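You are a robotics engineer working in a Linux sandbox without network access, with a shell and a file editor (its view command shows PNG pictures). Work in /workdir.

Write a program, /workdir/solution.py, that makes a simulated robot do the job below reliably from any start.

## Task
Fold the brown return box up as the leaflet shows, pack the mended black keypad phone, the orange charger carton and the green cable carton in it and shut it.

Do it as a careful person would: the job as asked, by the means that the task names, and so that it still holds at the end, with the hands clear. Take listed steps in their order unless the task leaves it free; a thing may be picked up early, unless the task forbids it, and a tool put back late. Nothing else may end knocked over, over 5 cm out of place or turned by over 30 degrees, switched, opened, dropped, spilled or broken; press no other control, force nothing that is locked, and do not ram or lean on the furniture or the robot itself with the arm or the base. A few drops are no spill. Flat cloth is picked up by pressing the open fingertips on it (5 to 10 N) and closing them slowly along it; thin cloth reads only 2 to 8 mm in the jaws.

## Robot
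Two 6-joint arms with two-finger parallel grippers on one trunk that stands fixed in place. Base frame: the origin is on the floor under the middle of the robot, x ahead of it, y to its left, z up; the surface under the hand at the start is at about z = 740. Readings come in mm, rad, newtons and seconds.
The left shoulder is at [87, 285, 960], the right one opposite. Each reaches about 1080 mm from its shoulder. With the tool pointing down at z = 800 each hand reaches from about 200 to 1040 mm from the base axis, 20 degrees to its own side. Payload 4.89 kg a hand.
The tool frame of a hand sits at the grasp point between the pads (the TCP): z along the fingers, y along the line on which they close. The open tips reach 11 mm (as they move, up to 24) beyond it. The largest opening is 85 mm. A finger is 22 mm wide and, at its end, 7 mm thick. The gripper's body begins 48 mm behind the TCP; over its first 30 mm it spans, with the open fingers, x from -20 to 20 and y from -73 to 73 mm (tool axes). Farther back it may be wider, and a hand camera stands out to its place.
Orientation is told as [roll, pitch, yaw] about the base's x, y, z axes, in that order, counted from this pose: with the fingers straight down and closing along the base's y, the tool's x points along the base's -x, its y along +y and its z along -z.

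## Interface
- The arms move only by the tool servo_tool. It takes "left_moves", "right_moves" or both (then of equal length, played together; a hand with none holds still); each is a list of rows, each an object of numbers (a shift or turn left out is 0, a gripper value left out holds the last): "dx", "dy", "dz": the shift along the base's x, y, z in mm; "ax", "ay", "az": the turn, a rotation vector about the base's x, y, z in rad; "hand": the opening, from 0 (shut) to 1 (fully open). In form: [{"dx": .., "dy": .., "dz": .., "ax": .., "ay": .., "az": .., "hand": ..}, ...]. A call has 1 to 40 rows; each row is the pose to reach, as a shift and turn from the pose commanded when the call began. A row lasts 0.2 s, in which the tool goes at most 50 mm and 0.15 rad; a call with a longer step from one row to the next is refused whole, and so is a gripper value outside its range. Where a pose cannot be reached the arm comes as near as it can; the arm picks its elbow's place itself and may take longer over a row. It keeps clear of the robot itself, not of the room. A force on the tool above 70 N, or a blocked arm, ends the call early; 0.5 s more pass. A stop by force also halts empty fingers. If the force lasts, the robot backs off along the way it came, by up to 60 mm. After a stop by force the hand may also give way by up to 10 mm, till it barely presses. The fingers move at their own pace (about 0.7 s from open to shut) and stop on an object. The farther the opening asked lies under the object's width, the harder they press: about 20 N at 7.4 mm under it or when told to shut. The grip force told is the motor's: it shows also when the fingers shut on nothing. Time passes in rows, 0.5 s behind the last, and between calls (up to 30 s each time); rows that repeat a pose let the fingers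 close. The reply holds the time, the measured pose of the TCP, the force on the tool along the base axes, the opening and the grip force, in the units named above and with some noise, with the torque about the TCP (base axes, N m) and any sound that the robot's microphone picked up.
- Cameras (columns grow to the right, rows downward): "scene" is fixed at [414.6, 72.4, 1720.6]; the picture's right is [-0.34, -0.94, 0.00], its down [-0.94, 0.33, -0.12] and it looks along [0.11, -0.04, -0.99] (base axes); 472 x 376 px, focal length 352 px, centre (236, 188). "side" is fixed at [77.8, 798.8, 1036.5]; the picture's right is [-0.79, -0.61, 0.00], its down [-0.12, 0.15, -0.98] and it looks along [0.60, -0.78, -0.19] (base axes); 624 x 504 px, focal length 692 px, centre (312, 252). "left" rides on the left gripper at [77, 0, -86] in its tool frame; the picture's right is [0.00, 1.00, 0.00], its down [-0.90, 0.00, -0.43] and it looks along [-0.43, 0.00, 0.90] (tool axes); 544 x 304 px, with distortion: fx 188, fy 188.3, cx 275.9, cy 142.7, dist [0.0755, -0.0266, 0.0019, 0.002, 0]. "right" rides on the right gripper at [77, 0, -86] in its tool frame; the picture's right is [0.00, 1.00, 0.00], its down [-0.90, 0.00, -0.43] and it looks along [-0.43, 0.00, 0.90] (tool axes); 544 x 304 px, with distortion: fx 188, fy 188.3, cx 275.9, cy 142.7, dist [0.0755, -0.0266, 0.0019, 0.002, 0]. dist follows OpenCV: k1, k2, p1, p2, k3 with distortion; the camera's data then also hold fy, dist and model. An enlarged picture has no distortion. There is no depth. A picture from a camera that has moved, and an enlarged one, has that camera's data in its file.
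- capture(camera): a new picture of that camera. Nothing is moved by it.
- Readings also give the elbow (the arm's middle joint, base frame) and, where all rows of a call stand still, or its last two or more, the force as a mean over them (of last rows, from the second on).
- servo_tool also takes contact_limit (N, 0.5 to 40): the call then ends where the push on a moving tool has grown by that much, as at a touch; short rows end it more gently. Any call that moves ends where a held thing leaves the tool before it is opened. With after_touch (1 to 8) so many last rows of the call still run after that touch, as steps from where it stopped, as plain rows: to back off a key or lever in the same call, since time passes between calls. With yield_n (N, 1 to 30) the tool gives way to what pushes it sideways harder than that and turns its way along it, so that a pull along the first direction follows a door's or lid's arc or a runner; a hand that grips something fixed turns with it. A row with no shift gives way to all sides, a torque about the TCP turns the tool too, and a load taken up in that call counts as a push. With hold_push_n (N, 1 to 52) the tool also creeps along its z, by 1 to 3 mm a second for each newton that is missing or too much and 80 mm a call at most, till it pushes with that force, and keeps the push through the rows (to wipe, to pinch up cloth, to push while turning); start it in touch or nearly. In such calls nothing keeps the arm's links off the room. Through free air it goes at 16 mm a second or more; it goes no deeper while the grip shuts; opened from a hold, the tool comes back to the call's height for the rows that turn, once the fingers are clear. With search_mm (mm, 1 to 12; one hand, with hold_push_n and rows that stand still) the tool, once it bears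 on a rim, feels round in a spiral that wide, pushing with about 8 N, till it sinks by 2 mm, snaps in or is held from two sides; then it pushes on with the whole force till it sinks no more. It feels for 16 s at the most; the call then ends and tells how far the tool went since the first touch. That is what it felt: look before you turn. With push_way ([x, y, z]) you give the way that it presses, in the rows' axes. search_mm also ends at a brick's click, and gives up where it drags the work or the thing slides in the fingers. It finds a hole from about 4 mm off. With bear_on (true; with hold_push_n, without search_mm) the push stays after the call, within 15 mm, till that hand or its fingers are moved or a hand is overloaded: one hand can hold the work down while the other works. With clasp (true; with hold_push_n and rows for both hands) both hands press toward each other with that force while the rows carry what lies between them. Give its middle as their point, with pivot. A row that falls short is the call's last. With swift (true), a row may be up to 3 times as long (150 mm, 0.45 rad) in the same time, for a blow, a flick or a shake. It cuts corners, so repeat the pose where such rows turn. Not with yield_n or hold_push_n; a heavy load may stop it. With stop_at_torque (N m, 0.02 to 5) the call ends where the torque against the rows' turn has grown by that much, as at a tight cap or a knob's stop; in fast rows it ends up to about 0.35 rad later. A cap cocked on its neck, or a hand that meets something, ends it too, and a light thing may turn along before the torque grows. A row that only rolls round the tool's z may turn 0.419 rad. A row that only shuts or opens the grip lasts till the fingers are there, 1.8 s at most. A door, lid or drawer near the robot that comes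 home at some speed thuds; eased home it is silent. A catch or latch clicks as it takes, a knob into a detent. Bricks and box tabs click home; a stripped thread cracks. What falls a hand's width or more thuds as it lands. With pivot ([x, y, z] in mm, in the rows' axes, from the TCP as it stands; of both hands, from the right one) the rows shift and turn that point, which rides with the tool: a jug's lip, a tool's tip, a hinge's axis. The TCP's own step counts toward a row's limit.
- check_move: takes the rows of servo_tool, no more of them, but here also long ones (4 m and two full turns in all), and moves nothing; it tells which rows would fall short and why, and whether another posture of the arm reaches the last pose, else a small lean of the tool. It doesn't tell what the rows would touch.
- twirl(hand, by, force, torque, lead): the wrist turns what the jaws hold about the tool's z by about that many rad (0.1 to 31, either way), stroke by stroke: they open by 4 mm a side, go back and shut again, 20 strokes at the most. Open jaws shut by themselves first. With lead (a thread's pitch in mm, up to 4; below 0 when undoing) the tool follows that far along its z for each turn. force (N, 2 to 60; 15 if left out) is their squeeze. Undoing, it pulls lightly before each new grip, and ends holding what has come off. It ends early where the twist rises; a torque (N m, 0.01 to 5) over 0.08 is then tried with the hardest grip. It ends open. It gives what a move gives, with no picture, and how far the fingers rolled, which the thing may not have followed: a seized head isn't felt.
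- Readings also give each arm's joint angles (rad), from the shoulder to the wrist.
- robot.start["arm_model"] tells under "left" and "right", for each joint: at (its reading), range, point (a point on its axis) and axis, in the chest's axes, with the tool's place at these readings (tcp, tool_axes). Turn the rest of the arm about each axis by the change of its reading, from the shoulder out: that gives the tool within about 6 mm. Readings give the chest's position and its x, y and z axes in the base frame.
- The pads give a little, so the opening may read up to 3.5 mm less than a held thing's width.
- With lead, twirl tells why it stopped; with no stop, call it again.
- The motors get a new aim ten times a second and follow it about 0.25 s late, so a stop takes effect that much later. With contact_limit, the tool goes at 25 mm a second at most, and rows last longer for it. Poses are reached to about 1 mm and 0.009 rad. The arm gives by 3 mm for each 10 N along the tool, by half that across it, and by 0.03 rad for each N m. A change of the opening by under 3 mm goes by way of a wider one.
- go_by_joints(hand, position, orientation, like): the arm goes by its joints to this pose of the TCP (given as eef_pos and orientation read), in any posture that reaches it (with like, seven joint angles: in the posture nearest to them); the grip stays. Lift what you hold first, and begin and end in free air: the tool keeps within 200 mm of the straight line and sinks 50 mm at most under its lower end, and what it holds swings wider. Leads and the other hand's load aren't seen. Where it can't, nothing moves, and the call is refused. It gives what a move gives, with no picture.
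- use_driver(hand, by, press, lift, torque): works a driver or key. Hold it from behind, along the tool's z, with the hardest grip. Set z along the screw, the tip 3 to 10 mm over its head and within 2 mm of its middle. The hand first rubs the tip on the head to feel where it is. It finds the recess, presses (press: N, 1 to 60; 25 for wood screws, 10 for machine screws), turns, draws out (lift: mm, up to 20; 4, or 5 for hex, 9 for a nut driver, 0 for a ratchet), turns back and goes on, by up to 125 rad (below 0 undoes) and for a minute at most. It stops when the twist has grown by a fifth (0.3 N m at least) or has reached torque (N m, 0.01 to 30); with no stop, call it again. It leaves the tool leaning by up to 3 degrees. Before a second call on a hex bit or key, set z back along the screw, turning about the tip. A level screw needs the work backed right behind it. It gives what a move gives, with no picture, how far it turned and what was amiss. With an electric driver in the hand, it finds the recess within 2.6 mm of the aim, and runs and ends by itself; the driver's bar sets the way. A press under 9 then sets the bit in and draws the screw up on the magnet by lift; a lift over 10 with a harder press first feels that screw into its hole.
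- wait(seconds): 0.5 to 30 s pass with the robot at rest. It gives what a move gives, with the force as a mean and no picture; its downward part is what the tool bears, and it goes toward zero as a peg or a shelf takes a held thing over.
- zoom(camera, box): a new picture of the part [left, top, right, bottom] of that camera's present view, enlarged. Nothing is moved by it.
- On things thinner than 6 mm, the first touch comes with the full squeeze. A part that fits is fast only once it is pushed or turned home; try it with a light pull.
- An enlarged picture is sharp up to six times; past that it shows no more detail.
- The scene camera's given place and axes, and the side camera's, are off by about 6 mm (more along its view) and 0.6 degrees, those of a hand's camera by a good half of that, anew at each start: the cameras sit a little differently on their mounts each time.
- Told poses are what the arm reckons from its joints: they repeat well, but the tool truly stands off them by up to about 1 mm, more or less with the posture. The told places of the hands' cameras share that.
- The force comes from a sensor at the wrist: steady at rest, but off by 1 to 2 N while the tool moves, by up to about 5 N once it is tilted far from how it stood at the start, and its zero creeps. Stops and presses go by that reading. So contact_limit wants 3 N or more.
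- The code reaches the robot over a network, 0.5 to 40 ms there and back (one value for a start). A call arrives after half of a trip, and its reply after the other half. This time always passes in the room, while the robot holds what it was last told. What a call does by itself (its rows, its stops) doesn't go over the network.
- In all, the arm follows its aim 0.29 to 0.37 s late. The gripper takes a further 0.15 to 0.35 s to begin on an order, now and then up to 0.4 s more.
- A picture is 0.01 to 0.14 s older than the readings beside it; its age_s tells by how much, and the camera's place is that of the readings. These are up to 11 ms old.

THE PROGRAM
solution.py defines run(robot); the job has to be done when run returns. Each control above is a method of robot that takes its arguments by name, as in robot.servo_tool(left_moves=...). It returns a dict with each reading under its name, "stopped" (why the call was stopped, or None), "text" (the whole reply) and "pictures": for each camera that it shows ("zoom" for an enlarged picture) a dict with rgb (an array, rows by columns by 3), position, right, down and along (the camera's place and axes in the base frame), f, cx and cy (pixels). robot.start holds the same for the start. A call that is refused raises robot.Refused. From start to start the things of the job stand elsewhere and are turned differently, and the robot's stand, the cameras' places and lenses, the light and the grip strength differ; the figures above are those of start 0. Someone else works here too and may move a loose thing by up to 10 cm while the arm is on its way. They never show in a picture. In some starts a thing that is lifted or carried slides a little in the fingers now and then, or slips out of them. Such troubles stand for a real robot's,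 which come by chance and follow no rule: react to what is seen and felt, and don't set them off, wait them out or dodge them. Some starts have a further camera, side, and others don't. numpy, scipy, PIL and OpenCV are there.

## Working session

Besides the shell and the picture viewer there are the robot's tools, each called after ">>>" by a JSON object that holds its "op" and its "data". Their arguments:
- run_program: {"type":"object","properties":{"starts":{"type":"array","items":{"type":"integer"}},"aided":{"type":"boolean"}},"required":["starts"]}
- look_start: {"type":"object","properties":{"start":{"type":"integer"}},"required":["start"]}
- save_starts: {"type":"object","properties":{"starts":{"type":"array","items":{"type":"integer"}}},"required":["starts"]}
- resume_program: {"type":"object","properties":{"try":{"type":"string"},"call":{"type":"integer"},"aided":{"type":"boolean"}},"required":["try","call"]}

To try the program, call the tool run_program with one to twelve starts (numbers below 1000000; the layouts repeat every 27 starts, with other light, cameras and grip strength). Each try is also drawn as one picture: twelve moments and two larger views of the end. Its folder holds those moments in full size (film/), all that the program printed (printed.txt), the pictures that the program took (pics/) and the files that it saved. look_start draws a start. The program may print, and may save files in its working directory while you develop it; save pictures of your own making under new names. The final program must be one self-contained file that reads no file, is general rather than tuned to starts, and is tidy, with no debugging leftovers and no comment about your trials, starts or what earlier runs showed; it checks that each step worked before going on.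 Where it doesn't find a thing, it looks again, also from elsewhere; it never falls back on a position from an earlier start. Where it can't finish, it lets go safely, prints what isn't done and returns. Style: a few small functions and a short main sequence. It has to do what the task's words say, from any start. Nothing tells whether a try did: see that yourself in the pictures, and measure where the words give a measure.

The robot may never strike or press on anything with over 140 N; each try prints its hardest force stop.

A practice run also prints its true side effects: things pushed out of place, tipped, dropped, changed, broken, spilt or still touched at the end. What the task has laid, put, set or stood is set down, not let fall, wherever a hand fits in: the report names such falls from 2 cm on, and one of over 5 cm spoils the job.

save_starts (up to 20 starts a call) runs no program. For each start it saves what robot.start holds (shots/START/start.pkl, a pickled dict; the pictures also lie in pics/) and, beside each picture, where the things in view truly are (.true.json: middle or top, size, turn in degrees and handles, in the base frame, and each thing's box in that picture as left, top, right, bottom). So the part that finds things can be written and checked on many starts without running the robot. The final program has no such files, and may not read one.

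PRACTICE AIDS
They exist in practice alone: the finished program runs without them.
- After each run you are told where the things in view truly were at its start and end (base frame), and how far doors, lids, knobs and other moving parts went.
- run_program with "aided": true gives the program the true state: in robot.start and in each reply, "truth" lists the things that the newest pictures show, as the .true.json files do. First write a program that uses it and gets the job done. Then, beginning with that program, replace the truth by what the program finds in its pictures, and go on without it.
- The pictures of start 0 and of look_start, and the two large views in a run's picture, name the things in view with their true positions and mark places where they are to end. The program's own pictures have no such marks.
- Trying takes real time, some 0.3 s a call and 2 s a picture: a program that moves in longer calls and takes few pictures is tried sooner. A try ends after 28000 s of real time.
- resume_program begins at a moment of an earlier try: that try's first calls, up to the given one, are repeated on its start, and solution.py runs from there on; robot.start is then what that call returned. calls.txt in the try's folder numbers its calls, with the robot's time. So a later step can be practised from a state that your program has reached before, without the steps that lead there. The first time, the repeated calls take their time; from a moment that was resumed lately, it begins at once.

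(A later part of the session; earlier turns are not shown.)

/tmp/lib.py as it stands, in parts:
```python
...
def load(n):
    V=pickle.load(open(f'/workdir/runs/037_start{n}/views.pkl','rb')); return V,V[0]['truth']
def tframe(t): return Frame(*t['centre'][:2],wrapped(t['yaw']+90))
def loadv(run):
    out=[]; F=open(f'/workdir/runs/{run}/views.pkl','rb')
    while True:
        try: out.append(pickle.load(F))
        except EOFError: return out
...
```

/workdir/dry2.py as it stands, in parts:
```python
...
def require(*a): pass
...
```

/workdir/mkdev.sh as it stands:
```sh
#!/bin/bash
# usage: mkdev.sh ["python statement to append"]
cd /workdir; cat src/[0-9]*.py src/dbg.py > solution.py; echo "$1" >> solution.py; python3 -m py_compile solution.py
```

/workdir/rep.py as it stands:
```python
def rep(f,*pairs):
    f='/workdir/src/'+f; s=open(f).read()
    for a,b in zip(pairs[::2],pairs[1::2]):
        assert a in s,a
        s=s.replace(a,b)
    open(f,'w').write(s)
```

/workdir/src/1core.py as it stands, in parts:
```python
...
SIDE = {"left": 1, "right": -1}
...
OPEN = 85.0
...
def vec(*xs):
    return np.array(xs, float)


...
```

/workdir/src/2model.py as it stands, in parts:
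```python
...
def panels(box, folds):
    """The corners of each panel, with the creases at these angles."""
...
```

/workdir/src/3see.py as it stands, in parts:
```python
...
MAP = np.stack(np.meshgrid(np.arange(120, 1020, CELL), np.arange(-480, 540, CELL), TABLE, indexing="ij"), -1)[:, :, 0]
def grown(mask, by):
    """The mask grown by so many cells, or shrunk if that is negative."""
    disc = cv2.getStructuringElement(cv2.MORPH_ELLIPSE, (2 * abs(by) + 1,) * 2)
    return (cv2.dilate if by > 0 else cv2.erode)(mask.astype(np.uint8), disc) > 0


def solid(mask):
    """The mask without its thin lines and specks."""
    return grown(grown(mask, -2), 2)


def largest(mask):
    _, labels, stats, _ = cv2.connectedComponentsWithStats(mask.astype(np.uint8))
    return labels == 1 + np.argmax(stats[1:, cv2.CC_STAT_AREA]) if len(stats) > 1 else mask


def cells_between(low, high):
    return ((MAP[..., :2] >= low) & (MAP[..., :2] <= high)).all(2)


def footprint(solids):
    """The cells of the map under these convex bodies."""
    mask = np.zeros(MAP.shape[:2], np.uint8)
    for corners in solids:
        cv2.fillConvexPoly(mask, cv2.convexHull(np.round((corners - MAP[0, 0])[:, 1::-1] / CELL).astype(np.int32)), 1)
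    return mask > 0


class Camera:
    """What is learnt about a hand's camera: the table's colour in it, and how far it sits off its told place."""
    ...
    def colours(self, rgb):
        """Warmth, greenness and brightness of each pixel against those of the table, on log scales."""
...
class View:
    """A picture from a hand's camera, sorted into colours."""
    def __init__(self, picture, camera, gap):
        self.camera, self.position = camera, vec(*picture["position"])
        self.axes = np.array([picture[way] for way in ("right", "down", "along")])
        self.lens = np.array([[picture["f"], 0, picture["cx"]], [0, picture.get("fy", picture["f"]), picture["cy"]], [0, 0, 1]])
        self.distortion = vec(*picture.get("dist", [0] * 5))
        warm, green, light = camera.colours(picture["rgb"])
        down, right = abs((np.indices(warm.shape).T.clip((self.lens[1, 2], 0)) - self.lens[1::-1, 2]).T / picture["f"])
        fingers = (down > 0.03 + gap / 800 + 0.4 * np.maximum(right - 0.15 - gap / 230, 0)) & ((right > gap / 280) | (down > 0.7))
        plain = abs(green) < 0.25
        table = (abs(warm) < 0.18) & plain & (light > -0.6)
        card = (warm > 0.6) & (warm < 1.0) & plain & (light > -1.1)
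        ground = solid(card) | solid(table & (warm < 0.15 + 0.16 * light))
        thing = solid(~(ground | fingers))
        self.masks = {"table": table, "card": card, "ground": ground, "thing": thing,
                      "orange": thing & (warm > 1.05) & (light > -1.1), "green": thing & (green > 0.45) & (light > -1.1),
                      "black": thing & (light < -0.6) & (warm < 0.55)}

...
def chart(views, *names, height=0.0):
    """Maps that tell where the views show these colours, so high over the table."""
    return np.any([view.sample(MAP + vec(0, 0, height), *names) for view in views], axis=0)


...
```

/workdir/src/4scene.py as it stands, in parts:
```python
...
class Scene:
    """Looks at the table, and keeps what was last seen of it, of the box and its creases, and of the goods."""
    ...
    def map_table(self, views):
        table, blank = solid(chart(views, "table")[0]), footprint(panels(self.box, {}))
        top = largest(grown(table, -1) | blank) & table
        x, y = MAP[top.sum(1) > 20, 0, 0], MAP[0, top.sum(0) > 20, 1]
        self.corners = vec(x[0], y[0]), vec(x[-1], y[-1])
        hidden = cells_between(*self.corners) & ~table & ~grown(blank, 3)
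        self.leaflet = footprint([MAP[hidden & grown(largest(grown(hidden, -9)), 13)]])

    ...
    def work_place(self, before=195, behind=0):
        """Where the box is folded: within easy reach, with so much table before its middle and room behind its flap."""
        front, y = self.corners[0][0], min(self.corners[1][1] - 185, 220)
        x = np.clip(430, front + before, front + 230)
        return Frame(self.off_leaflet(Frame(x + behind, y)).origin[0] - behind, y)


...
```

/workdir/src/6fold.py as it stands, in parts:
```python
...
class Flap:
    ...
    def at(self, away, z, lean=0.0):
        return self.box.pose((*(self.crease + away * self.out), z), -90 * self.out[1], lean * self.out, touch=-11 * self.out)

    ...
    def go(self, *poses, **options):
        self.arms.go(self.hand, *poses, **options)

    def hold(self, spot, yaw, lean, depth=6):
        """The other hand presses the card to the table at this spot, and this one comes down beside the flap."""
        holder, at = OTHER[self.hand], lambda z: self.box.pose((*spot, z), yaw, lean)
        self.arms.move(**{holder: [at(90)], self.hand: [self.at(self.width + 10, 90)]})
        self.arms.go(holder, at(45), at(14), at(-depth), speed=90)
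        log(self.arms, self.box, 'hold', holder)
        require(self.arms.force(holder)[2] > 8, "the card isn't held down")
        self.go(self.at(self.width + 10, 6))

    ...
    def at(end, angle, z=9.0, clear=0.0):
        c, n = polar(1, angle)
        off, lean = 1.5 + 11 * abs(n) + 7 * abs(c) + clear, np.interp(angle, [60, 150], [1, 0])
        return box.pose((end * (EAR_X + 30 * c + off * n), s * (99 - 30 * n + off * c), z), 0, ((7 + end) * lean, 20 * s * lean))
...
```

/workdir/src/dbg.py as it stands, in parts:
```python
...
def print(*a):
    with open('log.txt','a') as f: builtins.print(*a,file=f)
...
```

View /workdir/pics/m.png

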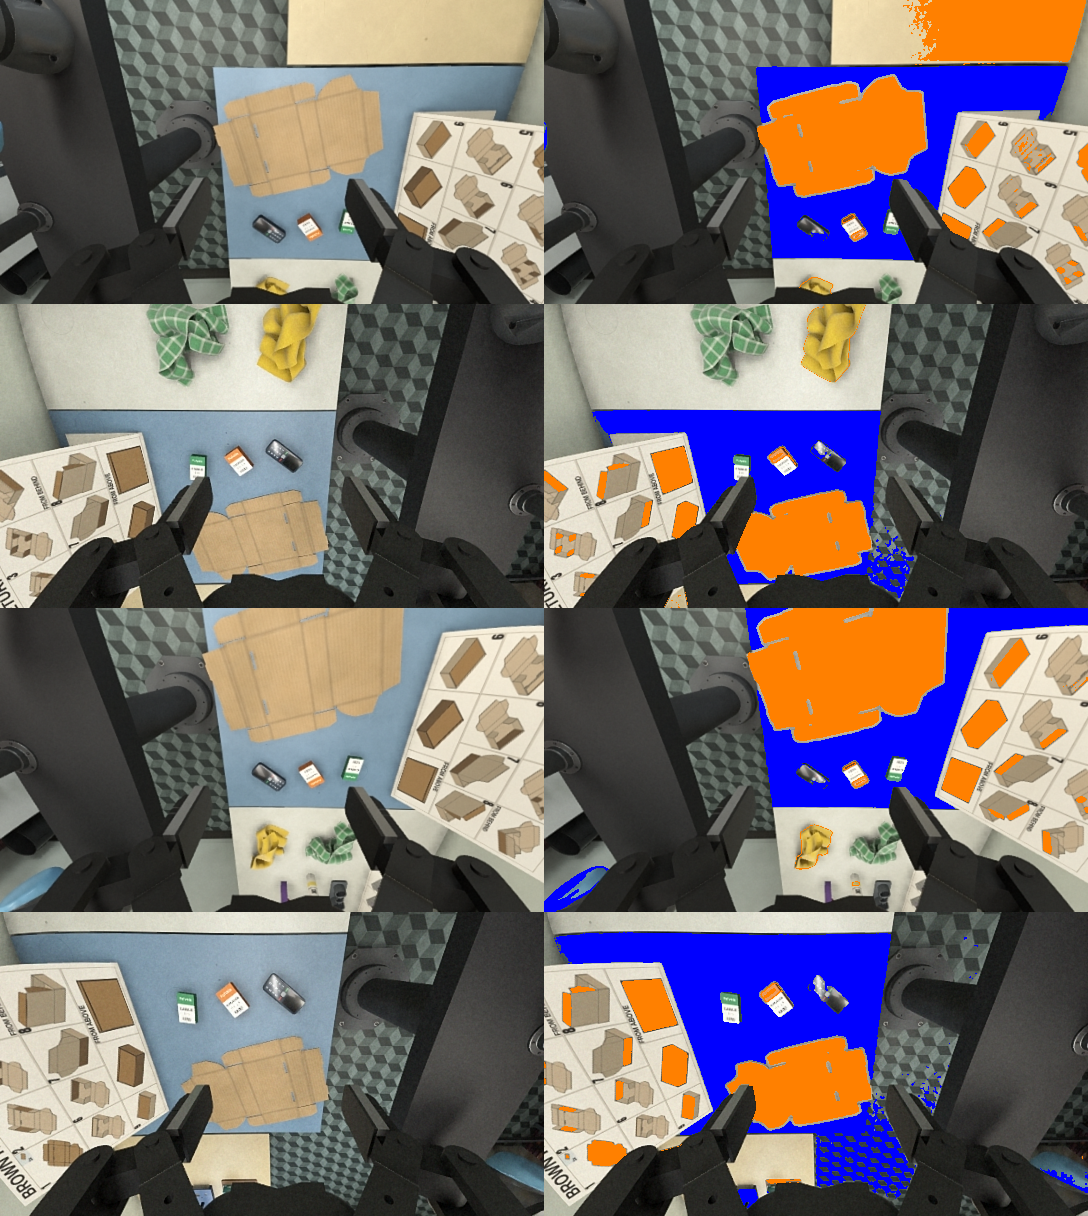

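```bash
cd /workdir && cat > /tmp/t2.py <<'E'
exec(open('/tmp/lib.py').read())
def wides():
    seen=set()
    for f in sorted(glob.glob('/workdir/runs/*/views.pkl')):
        run=f.split('/')[3]; n=int(run.split('start')[1])
        if run<'037' or n in seen: continue
        try: V=loadv(run)
        except Exception as e: continue
        if not V: continue
        if not isinstance(V[0],dict): V=V[0]; V=V[:2]+V[4:6]
        elif V[0]['call']!=4: continue
        T={}
        for ff in glob.glob(f'/workdir/shots/{n%27}/pics/*.true.json'): T.update({t['name']:t for t in json.load(open(ff))['things']})
        seen.add(n); yield n,V[:4],T
if __name__=='__main__':
  for n,V,T in wides():
    cams={h:Camera() for h in SIDE}; out=[]
    c=T['yellow polishing cloth']['centre'] if 'yellow polishing cloth' in T else np.array(T['green bench cloth']['centre'])-(221,-4,0)
    xf,yl=c[0]-125,c[1]+742
    for d in V:
        cam=cams[d['hand']]; w,g,l=cam.colours(d['pic']['rgb']); v=View(d['pic'],cam,OPEN)
        v.masks['all']=np.ones_like(v.masks['table'])
        # pixel -> table plane
        H,W=w.shape; px=np.indices((H,W))[::-1].reshape(2,-1).T.astype(float)
        r=cv2.undistortPoints(px[:,None],v.lens,v.distortion)[:,0]; D=np.c_[r,np.ones(len(r))]@v.axes; P=(v.position+D*((740-v.position[2])/D[:,2])[:,None]).reshape(H,W,3)
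        inside=(P[...,0]>xf+10)&(P[...,0]<xf+450)&(P[...,1]<yl-10)&(P[...,1]>yl-570)&grown(v.masks['table'],-3)
        floor=(P[...,0]>120)&(P[...,0]<xf+140)&((P[...,0]<xf-15)|(P[...,1]>yl+15))&(abs(P[...,1])<540)
        m=v.masks['table']&floor
        out.append(f"{m.sum():5d}/{grown(grown(m,-2),2).sum():4d}/{grown(grown(m,-4),4).sum():4d}")
        if d is V[3]: out.append('tab w %s g %s l %s'%tuple(np.percentile(a[inside],[1,99]).round(2).tolist() for a in(w,g,l)))
        if d is V[3] and m.sum()>200: out.append('floor w %s g %s l %s'%tuple(np.percentile(a[m],[5,50,95]).round(2).tolist() for a in(w,g,l)))
    print(n,xf,yl,*out)
E
python3 /tmp/t2.py 2>&1 | sed 's/\(\.[0-9][0-9]\)[0-9]*/\1/g'
```

```text
1 328.0 370.0     0/   0/   0     0/   0/   0     0/   0/   0     0/   0/   0 tab w [-0.03, 0.06] g [-0.02, 0.03] l [-0.24, 0.11]
10 228.0 420.0     0/   0/   0    39/   0/   0     0/   0/   0     0/   0/   0 tab w [-0.04, 0.06] g [-0.04, 0.04] l [-0.24, 0.28]
12 328.0 220.0     0/   0/   0     0/   0/   0     0/   0/   0     0/   0/   0 tab w [-0.03, 0.06] g [-0.02, 0.02] l [-0.17, 0.06]
14 228.0 320.0     0/   0/   0     0/   0/   0     0/   0/   0     0/   0/   0 tab w [-0.04, 0.05] g [-0.04, 0.03] l [-0.29, 0.15]
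17 328.0 370.0     0/   0/   0    68/   0/   0     0/   0/   0     0/   0/   0 tab w [-0.03, 0.06] g [-0.03, 0.02] l [-0.21, 0.12]
19 178.0 420.0     0/   0/   0     0/   0/   0     0/   0/   0     0/   0/   0 tab w [-0.03, 0.08] g [-0.03, 0.02] l [-0.17, 0.13]
2 228.0 270.0     0/   0/   0     0/   0/   0     0/   0/   0     0/   0/   0 tab w [-0.02, 0.06] g [-0.03, 0.02] l [-0.19, 0.09]
3 328.0 320.0     0/   0/   0     0/   0/   0     0/   0/   0     0/   0/   0 tab w [-0.03, 0.06] g [-0.02, 0.02] l [-0.19, 0.07]
5 378.0 270.0     0/   0/   0    28/   0/   0     0/   0/   0     0/   0/   0 tab w [-0.03, 0.05] g [-0.02, 0.02] l [-0.14, 0.06]
6 278.0 370.0     0/   0/   0     0/   0/   0     0/   0/   0     0/   0/   0 tab w [-0.04, 0.16] g [-0.04, 0.03] l [-0.26, 0.34]
8 378.0 220.0     0/   0/   0     2/   0/   0     0/   0/   0     0/   0/   0 tab w [-0.04, 0.08] g [-0.04, 0.03] l [-0.28, 0.13]
9 178.0 320.0     0/   0/   0     0/   0/   0     0/   0/   0     0/   0/   0 tab w [-0.03, 0.08] g [-0.03, 0.03] l [-0.23, 0.21]
24 378.0 270.0     0/   0/   0     0/   0/   0     0/   0/   0     0/   0/   0 tab w [-0.04, 0.07] g [-0.03, 0.03] l [-0.15, 0.14]
15 378.0 370.0     0/   0/   0  1008/ 688/ 203     0/   0/   0  2392/1953/  57 tab w [-0.06, 0.06] g [-0.04, 0.03] l [-0.1, 0.12] floor w [0.13, 0.15, 0.18] g [0.07, 0.1, 0.13] l [-0.55, -0.34, -0.12]
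20 328.0 420.0     0/   0/   0     0/   0/   0     0/   0/   0     0/   0/   0 tab w [-0.04, 0.04] g [-0.03, 0.03] l [-0.16, 0.12]
23 328.0 420.0     0/   0/   0     0/   0/   0     0/   0/   0   828/ 599/   0 tab w [-0.03, 0.05] g [-0.03, 0.02] l [-0.16, 0.26] floor w [0.15, 0.17, 0.18] g [0.1, 0.11, 0.13] l [-0.43, -0.12, 0.13]
```

```bash
cd /workdir && python3 - <<'E'
from rep import rep
rep('4scene.py','''        table, blank = solid(chart(views, "table")[0]), footprint(panels(self.box, {}))
        top = largest(grown(table, -1) | blank) & table
        x, y = MAP[top.sum(1) > 20, 0, 0], MAP[0, top.sum(0) > 20, 1]
        self.corners = vec(x[0], y[0]), vec(x[-1], y[-1])
        hidden = cells_between(*self.corners) & ~table & ~grown(blank, 3)
''','''        """Finds the table's edges, where long rows and columns of it end, and the part that the leaflet hides."""
        (table, bare), blank = chart(views, "table", "bare"), footprint(panels(self.box, {}))
        x, y = MAP[(bare | blank).sum(1) > 100, 0, 0], MAP[0, (bare | blank).sum(0) > 100, 1]
        require(len(x) and len(y), "the table isn't to be seen")
        self.corners = vec(x[0], y[0]), vec(MAP[bare.sum(1) > 20, 0, 0][-1], y[-1])
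        hidden = cells_between(*self.corners) & ~solid(table) & ~grown(blank, 3)
''')
rep('3see.py','''self.masks = {"table": table, "card": card,''','''self.masks = {"table": table, "bare": solid(table & (warm + green < 0.17)), "card": card,''')
rep('6fold.py','''        self.arms.go(holder, at(45), at(14), at(-depth), speed=90)
''','''        self.arms.go(holder, at(45), at(12), speed=120)
        self.arms.go(holder, at(-depth), speed=25)
''')
E
cat > /tmp/t3.py <<'E'
exec(open('/tmp/t2.py').read().split("if __name__")[0])
ims=[]
for n,V,T in wides():
    cams={h:Camera() for h in SIDE}
    c=T['yellow polishing cloth']['centre'] if 'yellow polishing cloth' in T else np.array(T['green bench cloth']['centre'])-(221,-4,0)
    xf,yl=c[0]-125,c[1]+742
    S=Scene.__new__(Scene); S.box=tframe(T['brown return box']); views=[View(d['pic'],cams[d['hand']],OPEN) for d in V]
    S.map_table(views); L=MAP[S.leaflet]
    print(n,S.corners[0]-(xf,yl-580),S.corners[1]-(xf,yl),'leaflet',L.min(0)[:2]-(xf,yl),L.max(0)[:2]-(xf,yl),'work',S.work_place().origin[:2]-(xf,yl))
    t,b=chart(views,'table','bare'); im=np.dstack([t*120+b*135,S.leaflet*255,footprint(panels(S.box,{}))*255]).astype(np.uint8); ims.append(im[::-1,::-1])
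while len(ims)%6: ims.append(0*ims[0])
cv2.imwrite('/workdir/pics/m.png',cv2.resize(np.vstack([np.hstack(ims[i:i+6]) for i in range(0,len(ims),6)]),None,fx=.7,fy=.7))
E
python3 /tmp/t3.py
```

```text
1 [2. 0.] [689.  -1.] leaflet [ 479. -478.] [689. -52.] work [ 197. -186.]
10 [ -3. -14.] [708.  12.] leaflet [ 498. -567.] [ 708. -141.] work [ 202. -200.]
12 [ -4. -12.] [689.   2.] leaflet [ 470. -490.] [689. -64.] work [ 191. -183.]
14 [ 3. -7.] [723.   7.] leaflet [ 504. -476.] [723. -35.] work [ 202. -178.]
17 [-7.  0.] [689.   8.] leaflet [ 434. -565.] [ 689. -127.] work [ 188. -177.]
19 [ 5. -2.] [719.  -3.] leaflet [ 527. -501.] [719. -69.] work [ 235. -200.]
2 [ 3. -2.] [723.   3.] leaflet [ 525. -468.] [723. -30.] work [ 202. -182.]
3 [-1. -4.] [689.  -2.] leaflet [ 506. -494.] [689. -62.] work [ 194. -187.]
5 [-6. -2.] [639.  12.] leaflet [ 483. -510.] [639. -93.] work [ 189. -173.]
6 [-2. -3.] [715.  -1.] leaflet [ 493. -505.] [715. -67.] work [ 193. -186.]
8 [-6. -6.] [639.   8.] leaflet [ 420. -520.] [639. -70.] work [ 144. -177.]
9 [ 2. -4.] [713.   4.] leaflet [ 515. -521.] [713. -95.] work [ 232. -181.]
24 [-6. -5.] [639.  -3.] leaflet [ 486. -468.] [639. -42.] work [ 189. -188.]
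15 [ 0. -3.] [639.  -1.] leaflet [ 495. -526.] [ 639. -106.] work [ 195. -186.]
20 [-1. -5.] [689.  -3.] leaflet [ 485. -525.] [689. -84.] work [ 194. -200.]
23 [-7. -2.] [689.   0.] leaflet [ 479. -495.] [689. -60.] work [ 188. -200.]
```

View /workdir/pics/m.png

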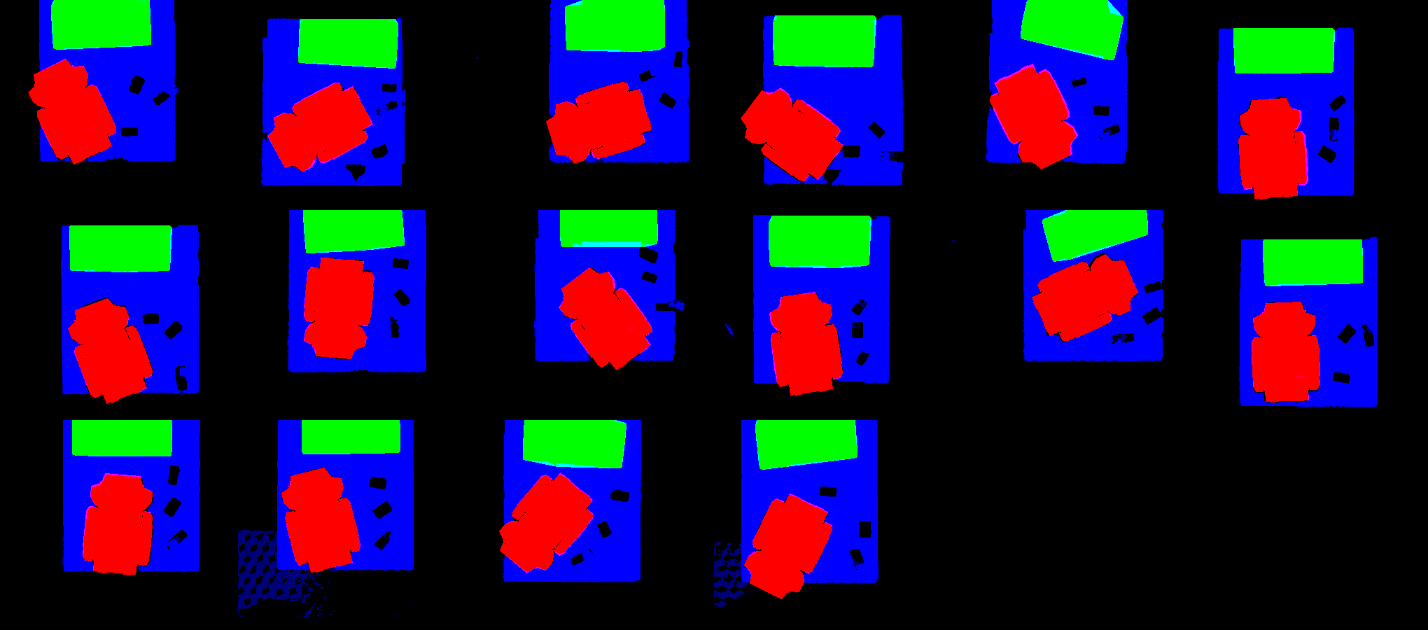

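```bash
cd /workdir && ./mkdev.sh ""
```

```text
(no output)
```

>>> {"op": "run_program", "data": {"starts": [15,17,0,1,2,4,5,6,7,11,12,13], "aided": true}}

```text
start 15: the program ran to its end; ended at 462 s after 286 calls; force stops 0; side effects: none; picture: runs/055_start15/film.png
truly, at the start (base frame, mm): brown return box middle [543.0, 176.0, 741.0], turned -76.0 degrees; mended black keypad phone middle [510.0, -92.0, 748.0], turned 51.0 degrees; brown return box inside top [545.0, 177.0, 743.0], turned -76.0 degrees; orange charger carton middle [632.0, -80.0, 752.0], turned -145.0 degrees; green cable carton middle [745.0, -60.0, 749.0], turned 173.0 degrees; yellow polishing cloth middle [503.0, -372.0, 760.0], its own corners [[577.0, -321.0, 741.0], [560.0, -414.0, 743.0], [438.0, -448.0, 741.0], [524.0, -309.0, 750.0]], 24% lying open; brown return box left lid wing middle [679.0, 323.0, 741.0], turned to 0.0 degrees (shut 90.0, open 0.0); brown return box left back ear middle [596.0, 313.0, 741.0], turned to 0.0 degrees (shut 90.0, open 0.0); brown return box lid middle [703.0, 217.0, 741.0], turned to -0.0 degrees (shut 90.0, open 0.0); green bench cloth middle [724.0, -376.0, 765.0], its own corners [[644.0, -361.0, 755.0], [641.0, -436.0, 745.0], [688.0, -419.0, 767.0], [749.0, -266.0, 741.0]], 22% lying open; brown return box lid flap middle [777.0, 235.0, 741.0], turned to 0.0 degrees (shut 90.0, open 0.0); brown return box back wall middle [626.0, 197.0, 741.0], turned to -0.0 degrees (shut 90.0, open 0.0); brown return box left side middle [514.0, 293.0, 741.0], turned to 0.0 degrees (shut 90.0, open 0.0); brown return box right front ear middle [488.0, 38.0, 741.0], turned to -0.0 degrees (shut 90.0, open 0.0); brown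 return box right side middle [573.0, 60.0, 741.0], turned to 0.0 degrees (shut 90.0, open 0.0); brown return box right lid wing middle [733.0, 112.0, 741.0], turned to 0.0 degrees (shut 90.0, open 0.0)
truly, at the end (base frame, mm): brown return box middle [507.0, 183.0, 741.0], turned -87.0 degrees; mended black keypad phone middle [531.0, 214.0, 751.0], turned -178.0 degrees; brown return box inside top [509.0, 183.0, 743.0], turned -87.0 degrees; orange charger carton middle [511.0, 132.0, 755.0], turned -87.0 degrees; green cable carton middle [482.0, 207.0, 752.0], turned -177.0 degrees; brown return box right lid wing middle [515.0, 92.0, 772.0], turned to 90.6 degrees (shut 90.0, open 0.0); brown return box left lid wing middle [507.0, 275.0, 772.0], turned to 90.7 degrees (shut 90.0, open 0.0); brown return box right side middle [511.0, 87.0, 765.0], turned to 90.4 degrees (shut 90.0, open 0.0); brown return box left side middle [503.0, 279.0, 765.0], turned to 90.4 degrees (shut 90.0, open 0.0); brown return box lid middle [514.0, 183.0, 789.0], turned to 92.4 degrees (shut 90.0, open 0.0); brown return box right front ear middle [452.0, 113.0, 765.0], turned to 89.6 degrees (shut 90.0, open 0.0); brown return box left back ear middle [562.0, 256.0, 765.0], turned to 89.4 degrees (shut 90.0, open 0.0); brown return box left front ear middle [445.0, 248.0, 765.0], turned to 89.6 degrees (shut 90.0, open 0.0); brown return box right back ear middle [568.0, 116.0, 765.0], turned to 89.4 degrees (shut 90.0, open 0.0); brown return box wall top middle [448.0, 180.0, 789.0], turned to 81.2 degrees (shut 90.0, open 0.0); brown return box lid flap middle [457.0, 181.0, 770.0], turned to 87.1 degrees (shut 90.0, open 0.0)
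truly, parts that move: brown return box left lid wing turns from 90 (shut) to 0 (open) degrees: 0 at the start, 0 to 159.7 on the way, 90.7 at the end; brown return box left back ear turns from 90 (shut) to 0 (open) degrees: 0 at the start, -72 to 170.3 on the way, 89.4 at the end; brown return box lid turns from 90 (shut) to 0 (open) degrees: -0 at the start, -0.1 to 92.4 on the way, 92.4 at the end; brown return box lid flap turns from 90 (shut) to 0 (open) degrees: 0 at the start, 0 to 118.5 on the way, 87.1 at the end; brown return box back wall turns from 90 (shut) to 0 (open) degrees: -0 at the start, -0.2 to 90.5 on the way, 87.3 at the end; brown return box left side turns from 90 (shut) to 0 (open) degrees: 0 at the start, 0 to 158.9 on the way, 90.4 at the end; brown return box right front ear turns from 90 (shut) to 0 (open) degrees: -0 at the start, -70.6 to 165.4 on the way, 89.6 at the end; brown return box right side turns from 90 (shut) to 0 (open) degrees: 0 at the start, 0 to 158.4 on the way, 90.4 at the end

start 17: the program ran to its end; ended at 539 s after 329 calls; force stops 0; side effects: none; picture: runs/055_start17/film.png
truly, at the start (base frame, mm): brown return box middle [559.0, 204.0, 741.0], turned 116.0 degrees; mended black keypad phone middle [458.0, -139.0, 748.0], turned -157.0 degrees; brown return box inside top [558.0, 203.0, 743.0], turned 116.0 degrees; orange charger carton middle [546.0, -104.0, 752.0], turned 174.0 degrees; green cable carton middle [667.0, -9.0, 749.0], turned 17.0 degrees; brown return box right front ear middle [586.0, 350.0, 741.0], turned to -0.0 degrees (shut 90.0, open 0.0); brown return box inner wall middle [684.0, 264.0, 741.0], turned to 0.0 degrees (shut 90.0, open 0.0);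 teal port panel middle [657.0, 637.0, 760.0], turned -90.0 degrees; brown return box wall top middle [660.0, 253.0, 741.0], turned to -0.0 degrees (shut 90.0, open 0.0); brown return box left back ear middle [535.0, 59.0, 741.0], turned to 0.0 degrees (shut 90.0, open 0.0); green bench cloth middle [674.0, -376.0, 765.0], its own corners [[594.0, -361.0, 755.0], [591.0, -436.0, 745.0], [638.0, -419.0, 767.0], [699.0, -266.0, 741.0]], 22% lying open; brown return box front wall middle [636.0, 241.0, 741.0], turned to -0.0 degrees (shut 90.0, open 0.0); box folding leaflet middle [895.0, 28.0, 873.0], turned -102.0 degrees; brown return box left side middle [612.0, 96.0, 741.0], turned to 0.0 degrees (shut 90.0, open 0.0); brown return box right side middle [507.0, 312.0, 741.0], turned to 0.0 degrees (shut 90.0, open 0.0); brown return box left lid wing middle [456.0, 32.0, 741.0], turned to 0.0 degrees (shut 90.0, open 0.0)
truly, at the end (base frame, mm): brown return box middle [453.0, 184.0, 741.0], turned -88.0 degrees; mended black keypad phone middle [478.0, 217.0, 751.0], turned 2.0 degrees; brown return box inside top [455.0, 184.0, 743.0], turned -88.0 degrees; orange charger carton middle [457.0, 134.0, 755.0], turned 92.0 degrees; green cable carton middle [430.0, 210.0, 752.0], turned 1.0 degrees; brown return box right lid wing middle [460.0, 93.0, 772.0], turned to 92.1 degrees (shut 90.0, open 0.0); brown return box left lid wing middle [455.0, 276.0, 772.0], turned to 89.9 degrees (shut 90.0, open 0.0); brown return box right side middle [456.0, 88.0, 765.0], turned to 90.4 degrees (shut 90.0, open 0.0); brown return box left side middle [451.0, 280.0, 765.0], turned to 90.4 degrees (shut 90.0, open 0.0); brown return box lid middle [461.0, 184.0, 789.0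], turned to 92.0 degrees (shut 90.0, open 0.0); brown return box left back ear middle [510.0, 256.0, 765.0], turned to 89.4 degrees (shut 90.0, open 0.0); brown return box right front ear middle [397.0, 115.0, 765.0], turned to 89.6 degrees (shut 90.0, open 0.0); brown return box right back ear middle [514.0, 116.0, 765.0], turned to 89.4 degrees (shut 90.0, open 0.0); brown return box left front ear middle [393.0, 249.0, 765.0], turned to 89.6 degrees (shut 90.0, open 0.0); brown return box wall top middle [395.0, 182.0, 789.0], turned to 89.7 degrees (shut 90.0, open 0.0); brown return box lid flap middle [403.0, 183.0, 771.0], turned to 87.4 degrees (shut 90.0, open 0.0)
truly, parts that move: brown return box right front ear turns from 90 (shut) to 0 (open) degrees: -0 at the start, -71.9 to 164.6 on the way, 89.6 at the end; brown return box inner wall turns from 90 (shut) to 0 (open) degrees: 0 at the start, 0 to 109.7 on the way, 89.4 at the end; brown return box wall top turns from 90 (shut) to 0 (open) degrees: -0 at the start, -0 to 98.5 on the way, 89.7 at the end; brown return box left back ear turns from 90 (shut) to 0 (open) degrees: 0 at the start, -70.4 to 171.3 on the way, 89.4 at the end; brown return box front wall turns from 90 (shut) to 0 (open) degrees: -0 at the start, -0 to 90.6 on the way, 89.4 at the end; brown return box left side turns from 90 (shut) to 0 (open) degrees: 0 at the start, -0.3 to 158.3 on the way, 90.4 at the end; brown return box right side turns from 90 (shut) to 0 (open) degrees: 0 at the start, -0.3 to 158.8 on the way, 90.4 at the end; brown return box left lid wing turns from 90 (shut) to 0 (open) degrees: 0 at the start, 0 to 158.4 on the way, 89.9 at the end

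start 0: the program ran to its end; ended at 494 s after 297 calls; force stops 0; side effects: none; picture: runs/055_start0/film.png
truly, at the start (base frame, mm): brown return box middle [541.0, 148.0, 741.0], turned -54.0 degrees; mended black keypad phone middle [458.0, -68.0, 748.0], turned -104.0 degrees; brown return box inside top [542.0, 149.0, 743.0], turned -54.0 degrees; orange charger carton middle [733.0, 21.0, 752.0], turned 122.0 degrees; green cable carton middle [641.0, -94.0, 749.0], turned 99.0 degrees; brown return box left lid wing middle [611.0, 335.0, 741.0], turned to 0.0 degrees (shut 90.0, open 0.0); brown return box lid flap middle [735.0, 291.0, 741.0], turned to 0.0 degrees (shut 90.0, open 0.0); brown return box lid middle [674.0, 246.0, 741.0], turned to -0.0 degrees (shut 90.0, open 0.0); brown return box left back ear middle [538.0, 295.0, 741.0], turned to 0.0 degrees (shut 90.0, open 0.0); brown return box back wall middle [609.0, 198.0, 741.0], turned to -0.0 degrees (shut 90.0, open 0.0); green bench cloth middle [674.0, -326.0, 765.0], its own corners [[594.0, -311.0, 755.0], [591.0, -386.0, 745.0], [638.0, -369.0, 767.0], [699.0, -216.0, 741.0]], 22% lying open; brown return box right lid wing middle [741.0, 160.0, 741.0], turned to 0.0 degrees (shut 90.0, open 0.0); brown return box left side middle [469.0, 244.0, 741.0], turned to 0.0 degrees (shut 90.0, open 0.0); teal port panel middle [657.0, 687.0, 760.0], turned -90.0 degrees; brown return box right front ear middle [542.0, -1.0, 741.0], turned to -0.0 degrees (shut 90.0, open 0.0); brown return box right side middle [612.0, 51.0, 741.0], turned to 0.0 degrees (shut 90.0, open 0.0)
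truly, at the end (base frame, mm): brown return box middle [455.0, 220.0, 741.0], turned -88.0 degrees; mended black keypad phone middle [479.0, 252.0, 751.0], turned 2.0 degrees; brown return box inside top [457.0, 220.0, 743.0], turned -88.0 degrees; orange charger carton middle [460.0, 170.0, 755.0], turned 92.0 degrees; green cable carton middle [430.0, 244.0, 752.0], turned -178.0 degrees; brown return box left lid wing middle [456.0, 312.0, 772.0], turned to 92.0 degrees (shut 90.0, open 0.0); brown return box right lid wing middle [463.0, 129.0, 772.0], turned to 90.7 degrees (shut 90.0, open 0.0); brown return box right side middle [459.0, 124.0, 765.0], turned to 90.2 degrees (shut 90.0, open 0.0); brown return box left side middle [451.0, 316.0, 765.0], turned to 90.4 degrees (shut 90.0, open 0.0); brown return box lid middle [462.0, 220.0, 789.0], turned to 92.4 degrees (shut 90.0, open 0.0); brown return box left back ear middle [511.0, 292.0, 765.0], turned to 89.4 degrees (shut 90.0, open 0.0); brown return box right front ear middle [399.0, 151.0, 765.0], turned to 89.6 degrees (shut 90.0, open 0.0); brown return box right back ear middle [516.0, 153.0, 765.0], turned to 89.4 degrees (shut 90.0, open 0.0); brown return box left front ear middle [394.0, 285.0, 765.0], turned to 89.6 degrees (shut 90.0, open 0.0); brown return box wall top middle [397.0, 218.0, 789.0], turned to 87.9 degrees (shut 90.0, open 0.0); brown return box lid flap middle [405.0, 218.0, 770.0], turned to 87.1 degrees (shut 90.0, open 0.0)
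truly, parts that move: brown return box left lid wing turns from 90 (shut) to 0 (open) degrees: 0 at the start, 0 to 161.8 on the way, 92 at the end; brown return box lid flap turns from 90 (shut) to 0 (open) degrees: 0 at the start, 0 to 120 on the way, 87.1 at the end; brown return box lid turns from 90 (shut) to 0 (open) degrees: -0 at the start, -0.2 to 92.4 on the way, 92.4 at the end; brown return box left back ear turns from 90 (shut) to 0 (open) degrees: 0 at the start, -74.1 to 169.3 on the way, 89.4 at the end; brown return box back wall turns from 90 (shut) to 0 (open) degrees: -0 at the start, -0.1 to 90.5 on the way, 87.3 at the end; brown return box right lid wing turns from 90 (shut) to 0 (open) degrees: 0 at the start, 0 to 159.8 on the way, 90.7 at the end; brown return box left side turns from 90 (shut) to 0 (open) degrees: 0 at the start, 0 to 159.5 on the way, 90.4 at the end; brown return box right front ear turns from 90 (shut) to 0 (open) degrees: -0 at the start, -69.6 to 167.6 on the way, 89.6 at the end

start 1: the program ran to its end; ended at 487 s after 296 calls; force stops 0; side effects: none; picture: runs/055_start1/film.png
truly, at the start (base frame, mm): brown return box middle [498.0, 211.0, 741.0], turned -64.0 degrees; mended black keypad phone middle [606.0, -167.0, 748.0], turned 38.0 degrees; brown return box inside top [499.0, 212.0, 743.0], turned -64.0 degrees; orange charger carton middle [654.0, -47.0, 752.0], turned 65.0 degrees; green cable carton middle [453.0, -16.0, 749.0], turned 1.0 degrees; brown return box left back ear middle [522.0, 356.0, 741.0], turned to 0.0 degrees (shut 90.0, open 0.0); brown return box left lid wing middle [602.0, 383.0, 741.0], turned to 0.0 degrees (shut 90.0, open 0.0); brown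 return box back wall middle [574.0, 248.0, 741.0], turned to -0.0 degrees (shut 90.0, open 0.0); brown return box lid middle [647.0, 283.0, 741.0], turned to 0.0 degrees (shut 90.0, open 0.0); brown return box left side middle [446.0, 320.0, 741.0], turned to 0.0 degrees (shut 90.0, open 0.0); brown return box lid flap middle [715.0, 316.0, 741.0], turned to 0.0 degrees (shut 90.0, open 0.0); brown return box right lid wing middle [696.0, 186.0, 741.0], turned to 0.0 degrees (shut 90.0, open 0.0); brown return box right back ear middle [626.0, 140.0, 741.0], turned to 0.0 degrees (shut 90.0, open 0.0); brown return box left front ear middle [367.0, 282.0, 741.0], turned to -0.0 degrees (shut 90.0, open 0.0); brown return box front wall middle [421.0, 175.0, 741.0], turned to -0.0 degrees (shut 90.0, open 0.0); green bench cloth middle [674.0, -376.0, 765.0], its own corners [[594.0, -361.0, 755.0], [591.0, -436.0, 745.0], [638.0, -419.0, 767.0], [699.0, -266.0, 741.0]], 22% lying open
truly, at the end (base frame, mm): brown return box middle [456.0, 181.0, 741.0], turned -87.0 degrees; mended black keypad phone middle [479.0, 212.0, 751.0], turned -178.0 degrees; brown return box inside top [458.0, 182.0, 743.0], turned -87.0 degrees; orange charger carton middle [461.0, 132.0, 755.0], turned 93.0 degrees; green cable carton middle [432.0, 206.0, 752.0], turned 3.0 degrees; brown return box left lid wing middle [456.0, 273.0, 771.0], turned to 92.1 degrees (shut 90.0, open 0.0); brown return box right lid wing middle [465.0, 90.0, 771.0], turned to 90.8 degrees (shut 90.0, open 0.0); brown return box left side middle [452.0, 278.0, 765.0], turned to 90.4 degrees (shut 90.0, open 0.0); brown return box right side middle [460.0, 85.0, 765.0], turned to 90.4 degrees (shut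 90.0, open 0.0); brown return box lid middle [463.0, 182.0, 788.0], turned to 92.9 degrees (shut 90.0, open 0.0); brown return box left back ear middle [511.0, 254.0, 765.0], turned to 89.4 degrees (shut 90.0, open 0.0); brown return box right front ear middle [401.0, 112.0, 765.0], turned to 89.6 degrees (shut 90.0, open 0.0); brown return box right back ear middle [518.0, 114.0, 765.0], turned to 89.4 degrees (shut 90.0, open 0.0); brown return box left front ear middle [395.0, 246.0, 765.0], turned to 89.6 degrees (shut 90.0, open 0.0); brown return box wall top middle [397.0, 179.0, 789.0], turned to 87.3 degrees (shut 90.0, open 0.0); brown return box lid flap middle [406.0, 179.0, 769.0], turned to 86.7 degrees (shut 90.0, open 0.0)
truly, parts that move: brown return box left back ear turns from 90 (shut) to 0 (open) degrees: 0 at the start, -73.7 to 170 on the way, 89.4 at the end; brown return box left lid wing turns from 90 (shut) to 0 (open) degrees: 0 at the start, 0 to 162.1 on the way, 92.1 at the end; brown return box back wall turns from 90 (shut) to 0 (open) degrees: -0 at the start, -0.1 to 90.5 on the way, 87.3 at the end; brown return box lid turns from 90 (shut) to 0 (open) degrees: 0 at the start, -0.2 to 92.9 on the way, 92.9 at the end; brown return box left side turns from 90 (shut) to 0 (open) degrees: 0 at the start, 0 to 159.4 on the way, 90.4 at the end; brown return box lid flap turns from 90 (shut) to 0 (open) degrees: 0 at the start, 0 to 120.3 on the way, 86.7 at the end; brown return box right lid wing turns from 90 (shut) to 0 (open) degrees: 0 at the start, 0 to 159.8 on the way, 90.8 at the end; brown return box right back ear turns from 90 (shut) to 0 (open) degrees: 0 at the start, -71.1 to 171 on the way, 89.4 at the end

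start 2: the program ran to its end; ended at 276 s after 172 calls; force stops 0; side effects: none; picture: runs/055_start2/film.png
truly, at the start (base frame, mm): brown return box middle [371.0, 53.0, 741.0], turned -69.0 degrees; mended black keypad phone middle [296.0, -238.0, 748.0], turned 96.0 degrees; brown return box inside top [372.0, 54.0, 743.0], turned -69.0 degrees; orange charger carton middle [500.0, -204.0, 752.0], turned -134.0 degrees; green cable carton middle [547.0, -108.0, 749.0], turned 3.0 degrees; brown return box lid middle [525.0, 113.0, 741.0], turned to -0.0 degrees (shut 90.0, open 0.0); brown return box lid flap middle [595.0, 141.0, 741.0], turned to 0.0 degrees (shut 90.0, open 0.0); brown return box right lid wing middle [567.0, 13.0, 741.0], turned to 0.0 degrees (shut 90.0, open 0.0); brown return box back wall middle [450.0, 84.0, 741.0], turned to -0.0 degrees (shut 90.0, open 0.0); brown return box right back ear middle [493.0, -28.0, 741.0], turned to 0.0 degrees (shut 90.0, open 0.0); brown return box left lid wing middle [487.0, 216.0, 741.0], turned to 0.0 degrees (shut 90.0, open 0.0); brown return box left back ear middle [406.0, 196.0, 741.0], turned to 0.0 degrees (shut 90.0, open 0.0); brown return box right side middle [414.0, -59.0, 741.0], turned to 0.0 degrees (shut 90.0, open 0.0); green bench cloth middle [574.0, -476.0, 765.0], its own corners [[494.0, -461.0, 755.0], [492.0, -536.0, 745.0], [538.0, -518.0, 767.0], [599.0, -366.0, 741.0]], 22% lying open; box folding leaflet middle [849.0, 20.0, 873.0], turned -90.0 degrees; brown return box left side middle [327.0, 165.0, 741.0], turned to 0.0 degrees (shut 90.0, open 0.0)
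truly, at the end (base frame, mm): brown return box middle [437.0, 87.0, 741.0], turned -93.0 degrees; mended black keypad phone middle [296.0, -238.0, 748.0], turned 96.0 degrees; brown return box inside top [438.0, 86.0, 743.0], turned -93.0 degrees; orange charger carton middle [500.0, -204.0, 752.0], turned -134.0 degrees; green cable carton middle [551.0, -145.0, 749.0], turned 44.0 degrees; brown return box right side middle [431.0, -10.0, 765.0], turned to 90.2 degrees (shut 90.0, open 0.0); brown return box left side middle [443.0, 183.0, 765.0], turned to 90.3 degrees (shut 90.0, open 0.0); brown return box right back ear middle [493.0, 13.0, 765.0], turned to 85.3 degrees (shut 90.0, open 0.0); brown return box left front ear middle [381.0, 157.0, 765.0], turned to 87.5 degrees (shut 90.0, open 0.0); brown return box left back ear middle [501.0, 153.0, 765.0], turned to 85.9 degrees (shut 90.0, open 0.0); brown return box right front ear middle [373.0, 23.0, 765.0], turned to 87.5 degrees (shut 90.0, open 0.0); brown return box inner wall middle [370.0, 91.0, 790.0], turned to 63.9 degrees (shut 90.0, open 0.0); brown return box wall top middle [347.0, 92.0, 782.0], turned to 52.6 degrees (shut 90.0, open 0.0); brown return box front wall middle [361.0, 91.0, 760.0], turned to 51.5 degrees (shut 90.0, open 0.0); brown return box back wall middle [522.0, 81.0, 742.0], turned to 0.0 degrees (shut 90.0, open 0.0); brown return box right lid wing middle [598.0, -33.0, 742.0], turned to 0.1 degrees (shut 90.0, open 0.0)
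truly, parts that move: brown return box lid turns from 90 (shut) to 0 (open) degrees: -0 at the start, -0.2 to 0.3 on the way, -0 at the end; brown return box lid flap turns from 90 (shut) to 0 (open) degrees: 0 at the start, 0 to 0 on the way, 0 at the end; brown return box right lid wing turns from 90 (shut) to 0 (open) degrees: 0 at the start, 0 to 0.1 on the way, 0.1 at the end; brown return box back wall turns from 90 (shut) to 0 (open) degrees: -0 at the start, -0 to 0.2 on the way, 0 at the end; brown return box right back ear turns from 90 (shut) to 0 (open) degrees: 0 at the start, -73.2 to 169.1 on the way, 85.3 at the end; brown return box left lid wing turns from 90 (shut) to 0 (open) degrees: 0 at the start, 0 to 0 on the way, -0 at the end; brown return box left back ear turns from 90 (shut) to 0 (open) degrees: 0 at the start, -72.7 to 170.4 on the way, 85.9 at the end; brown return box right side turns from 90 (shut) to 0 (open) degrees: 0 at the start, 0 to 159.2 on the way, 90.2 at the end

start 4: the program ran to its end; ended at 479 s after 283 calls; force stops 0; side effects: none; picture: runs/055_start4/film.png
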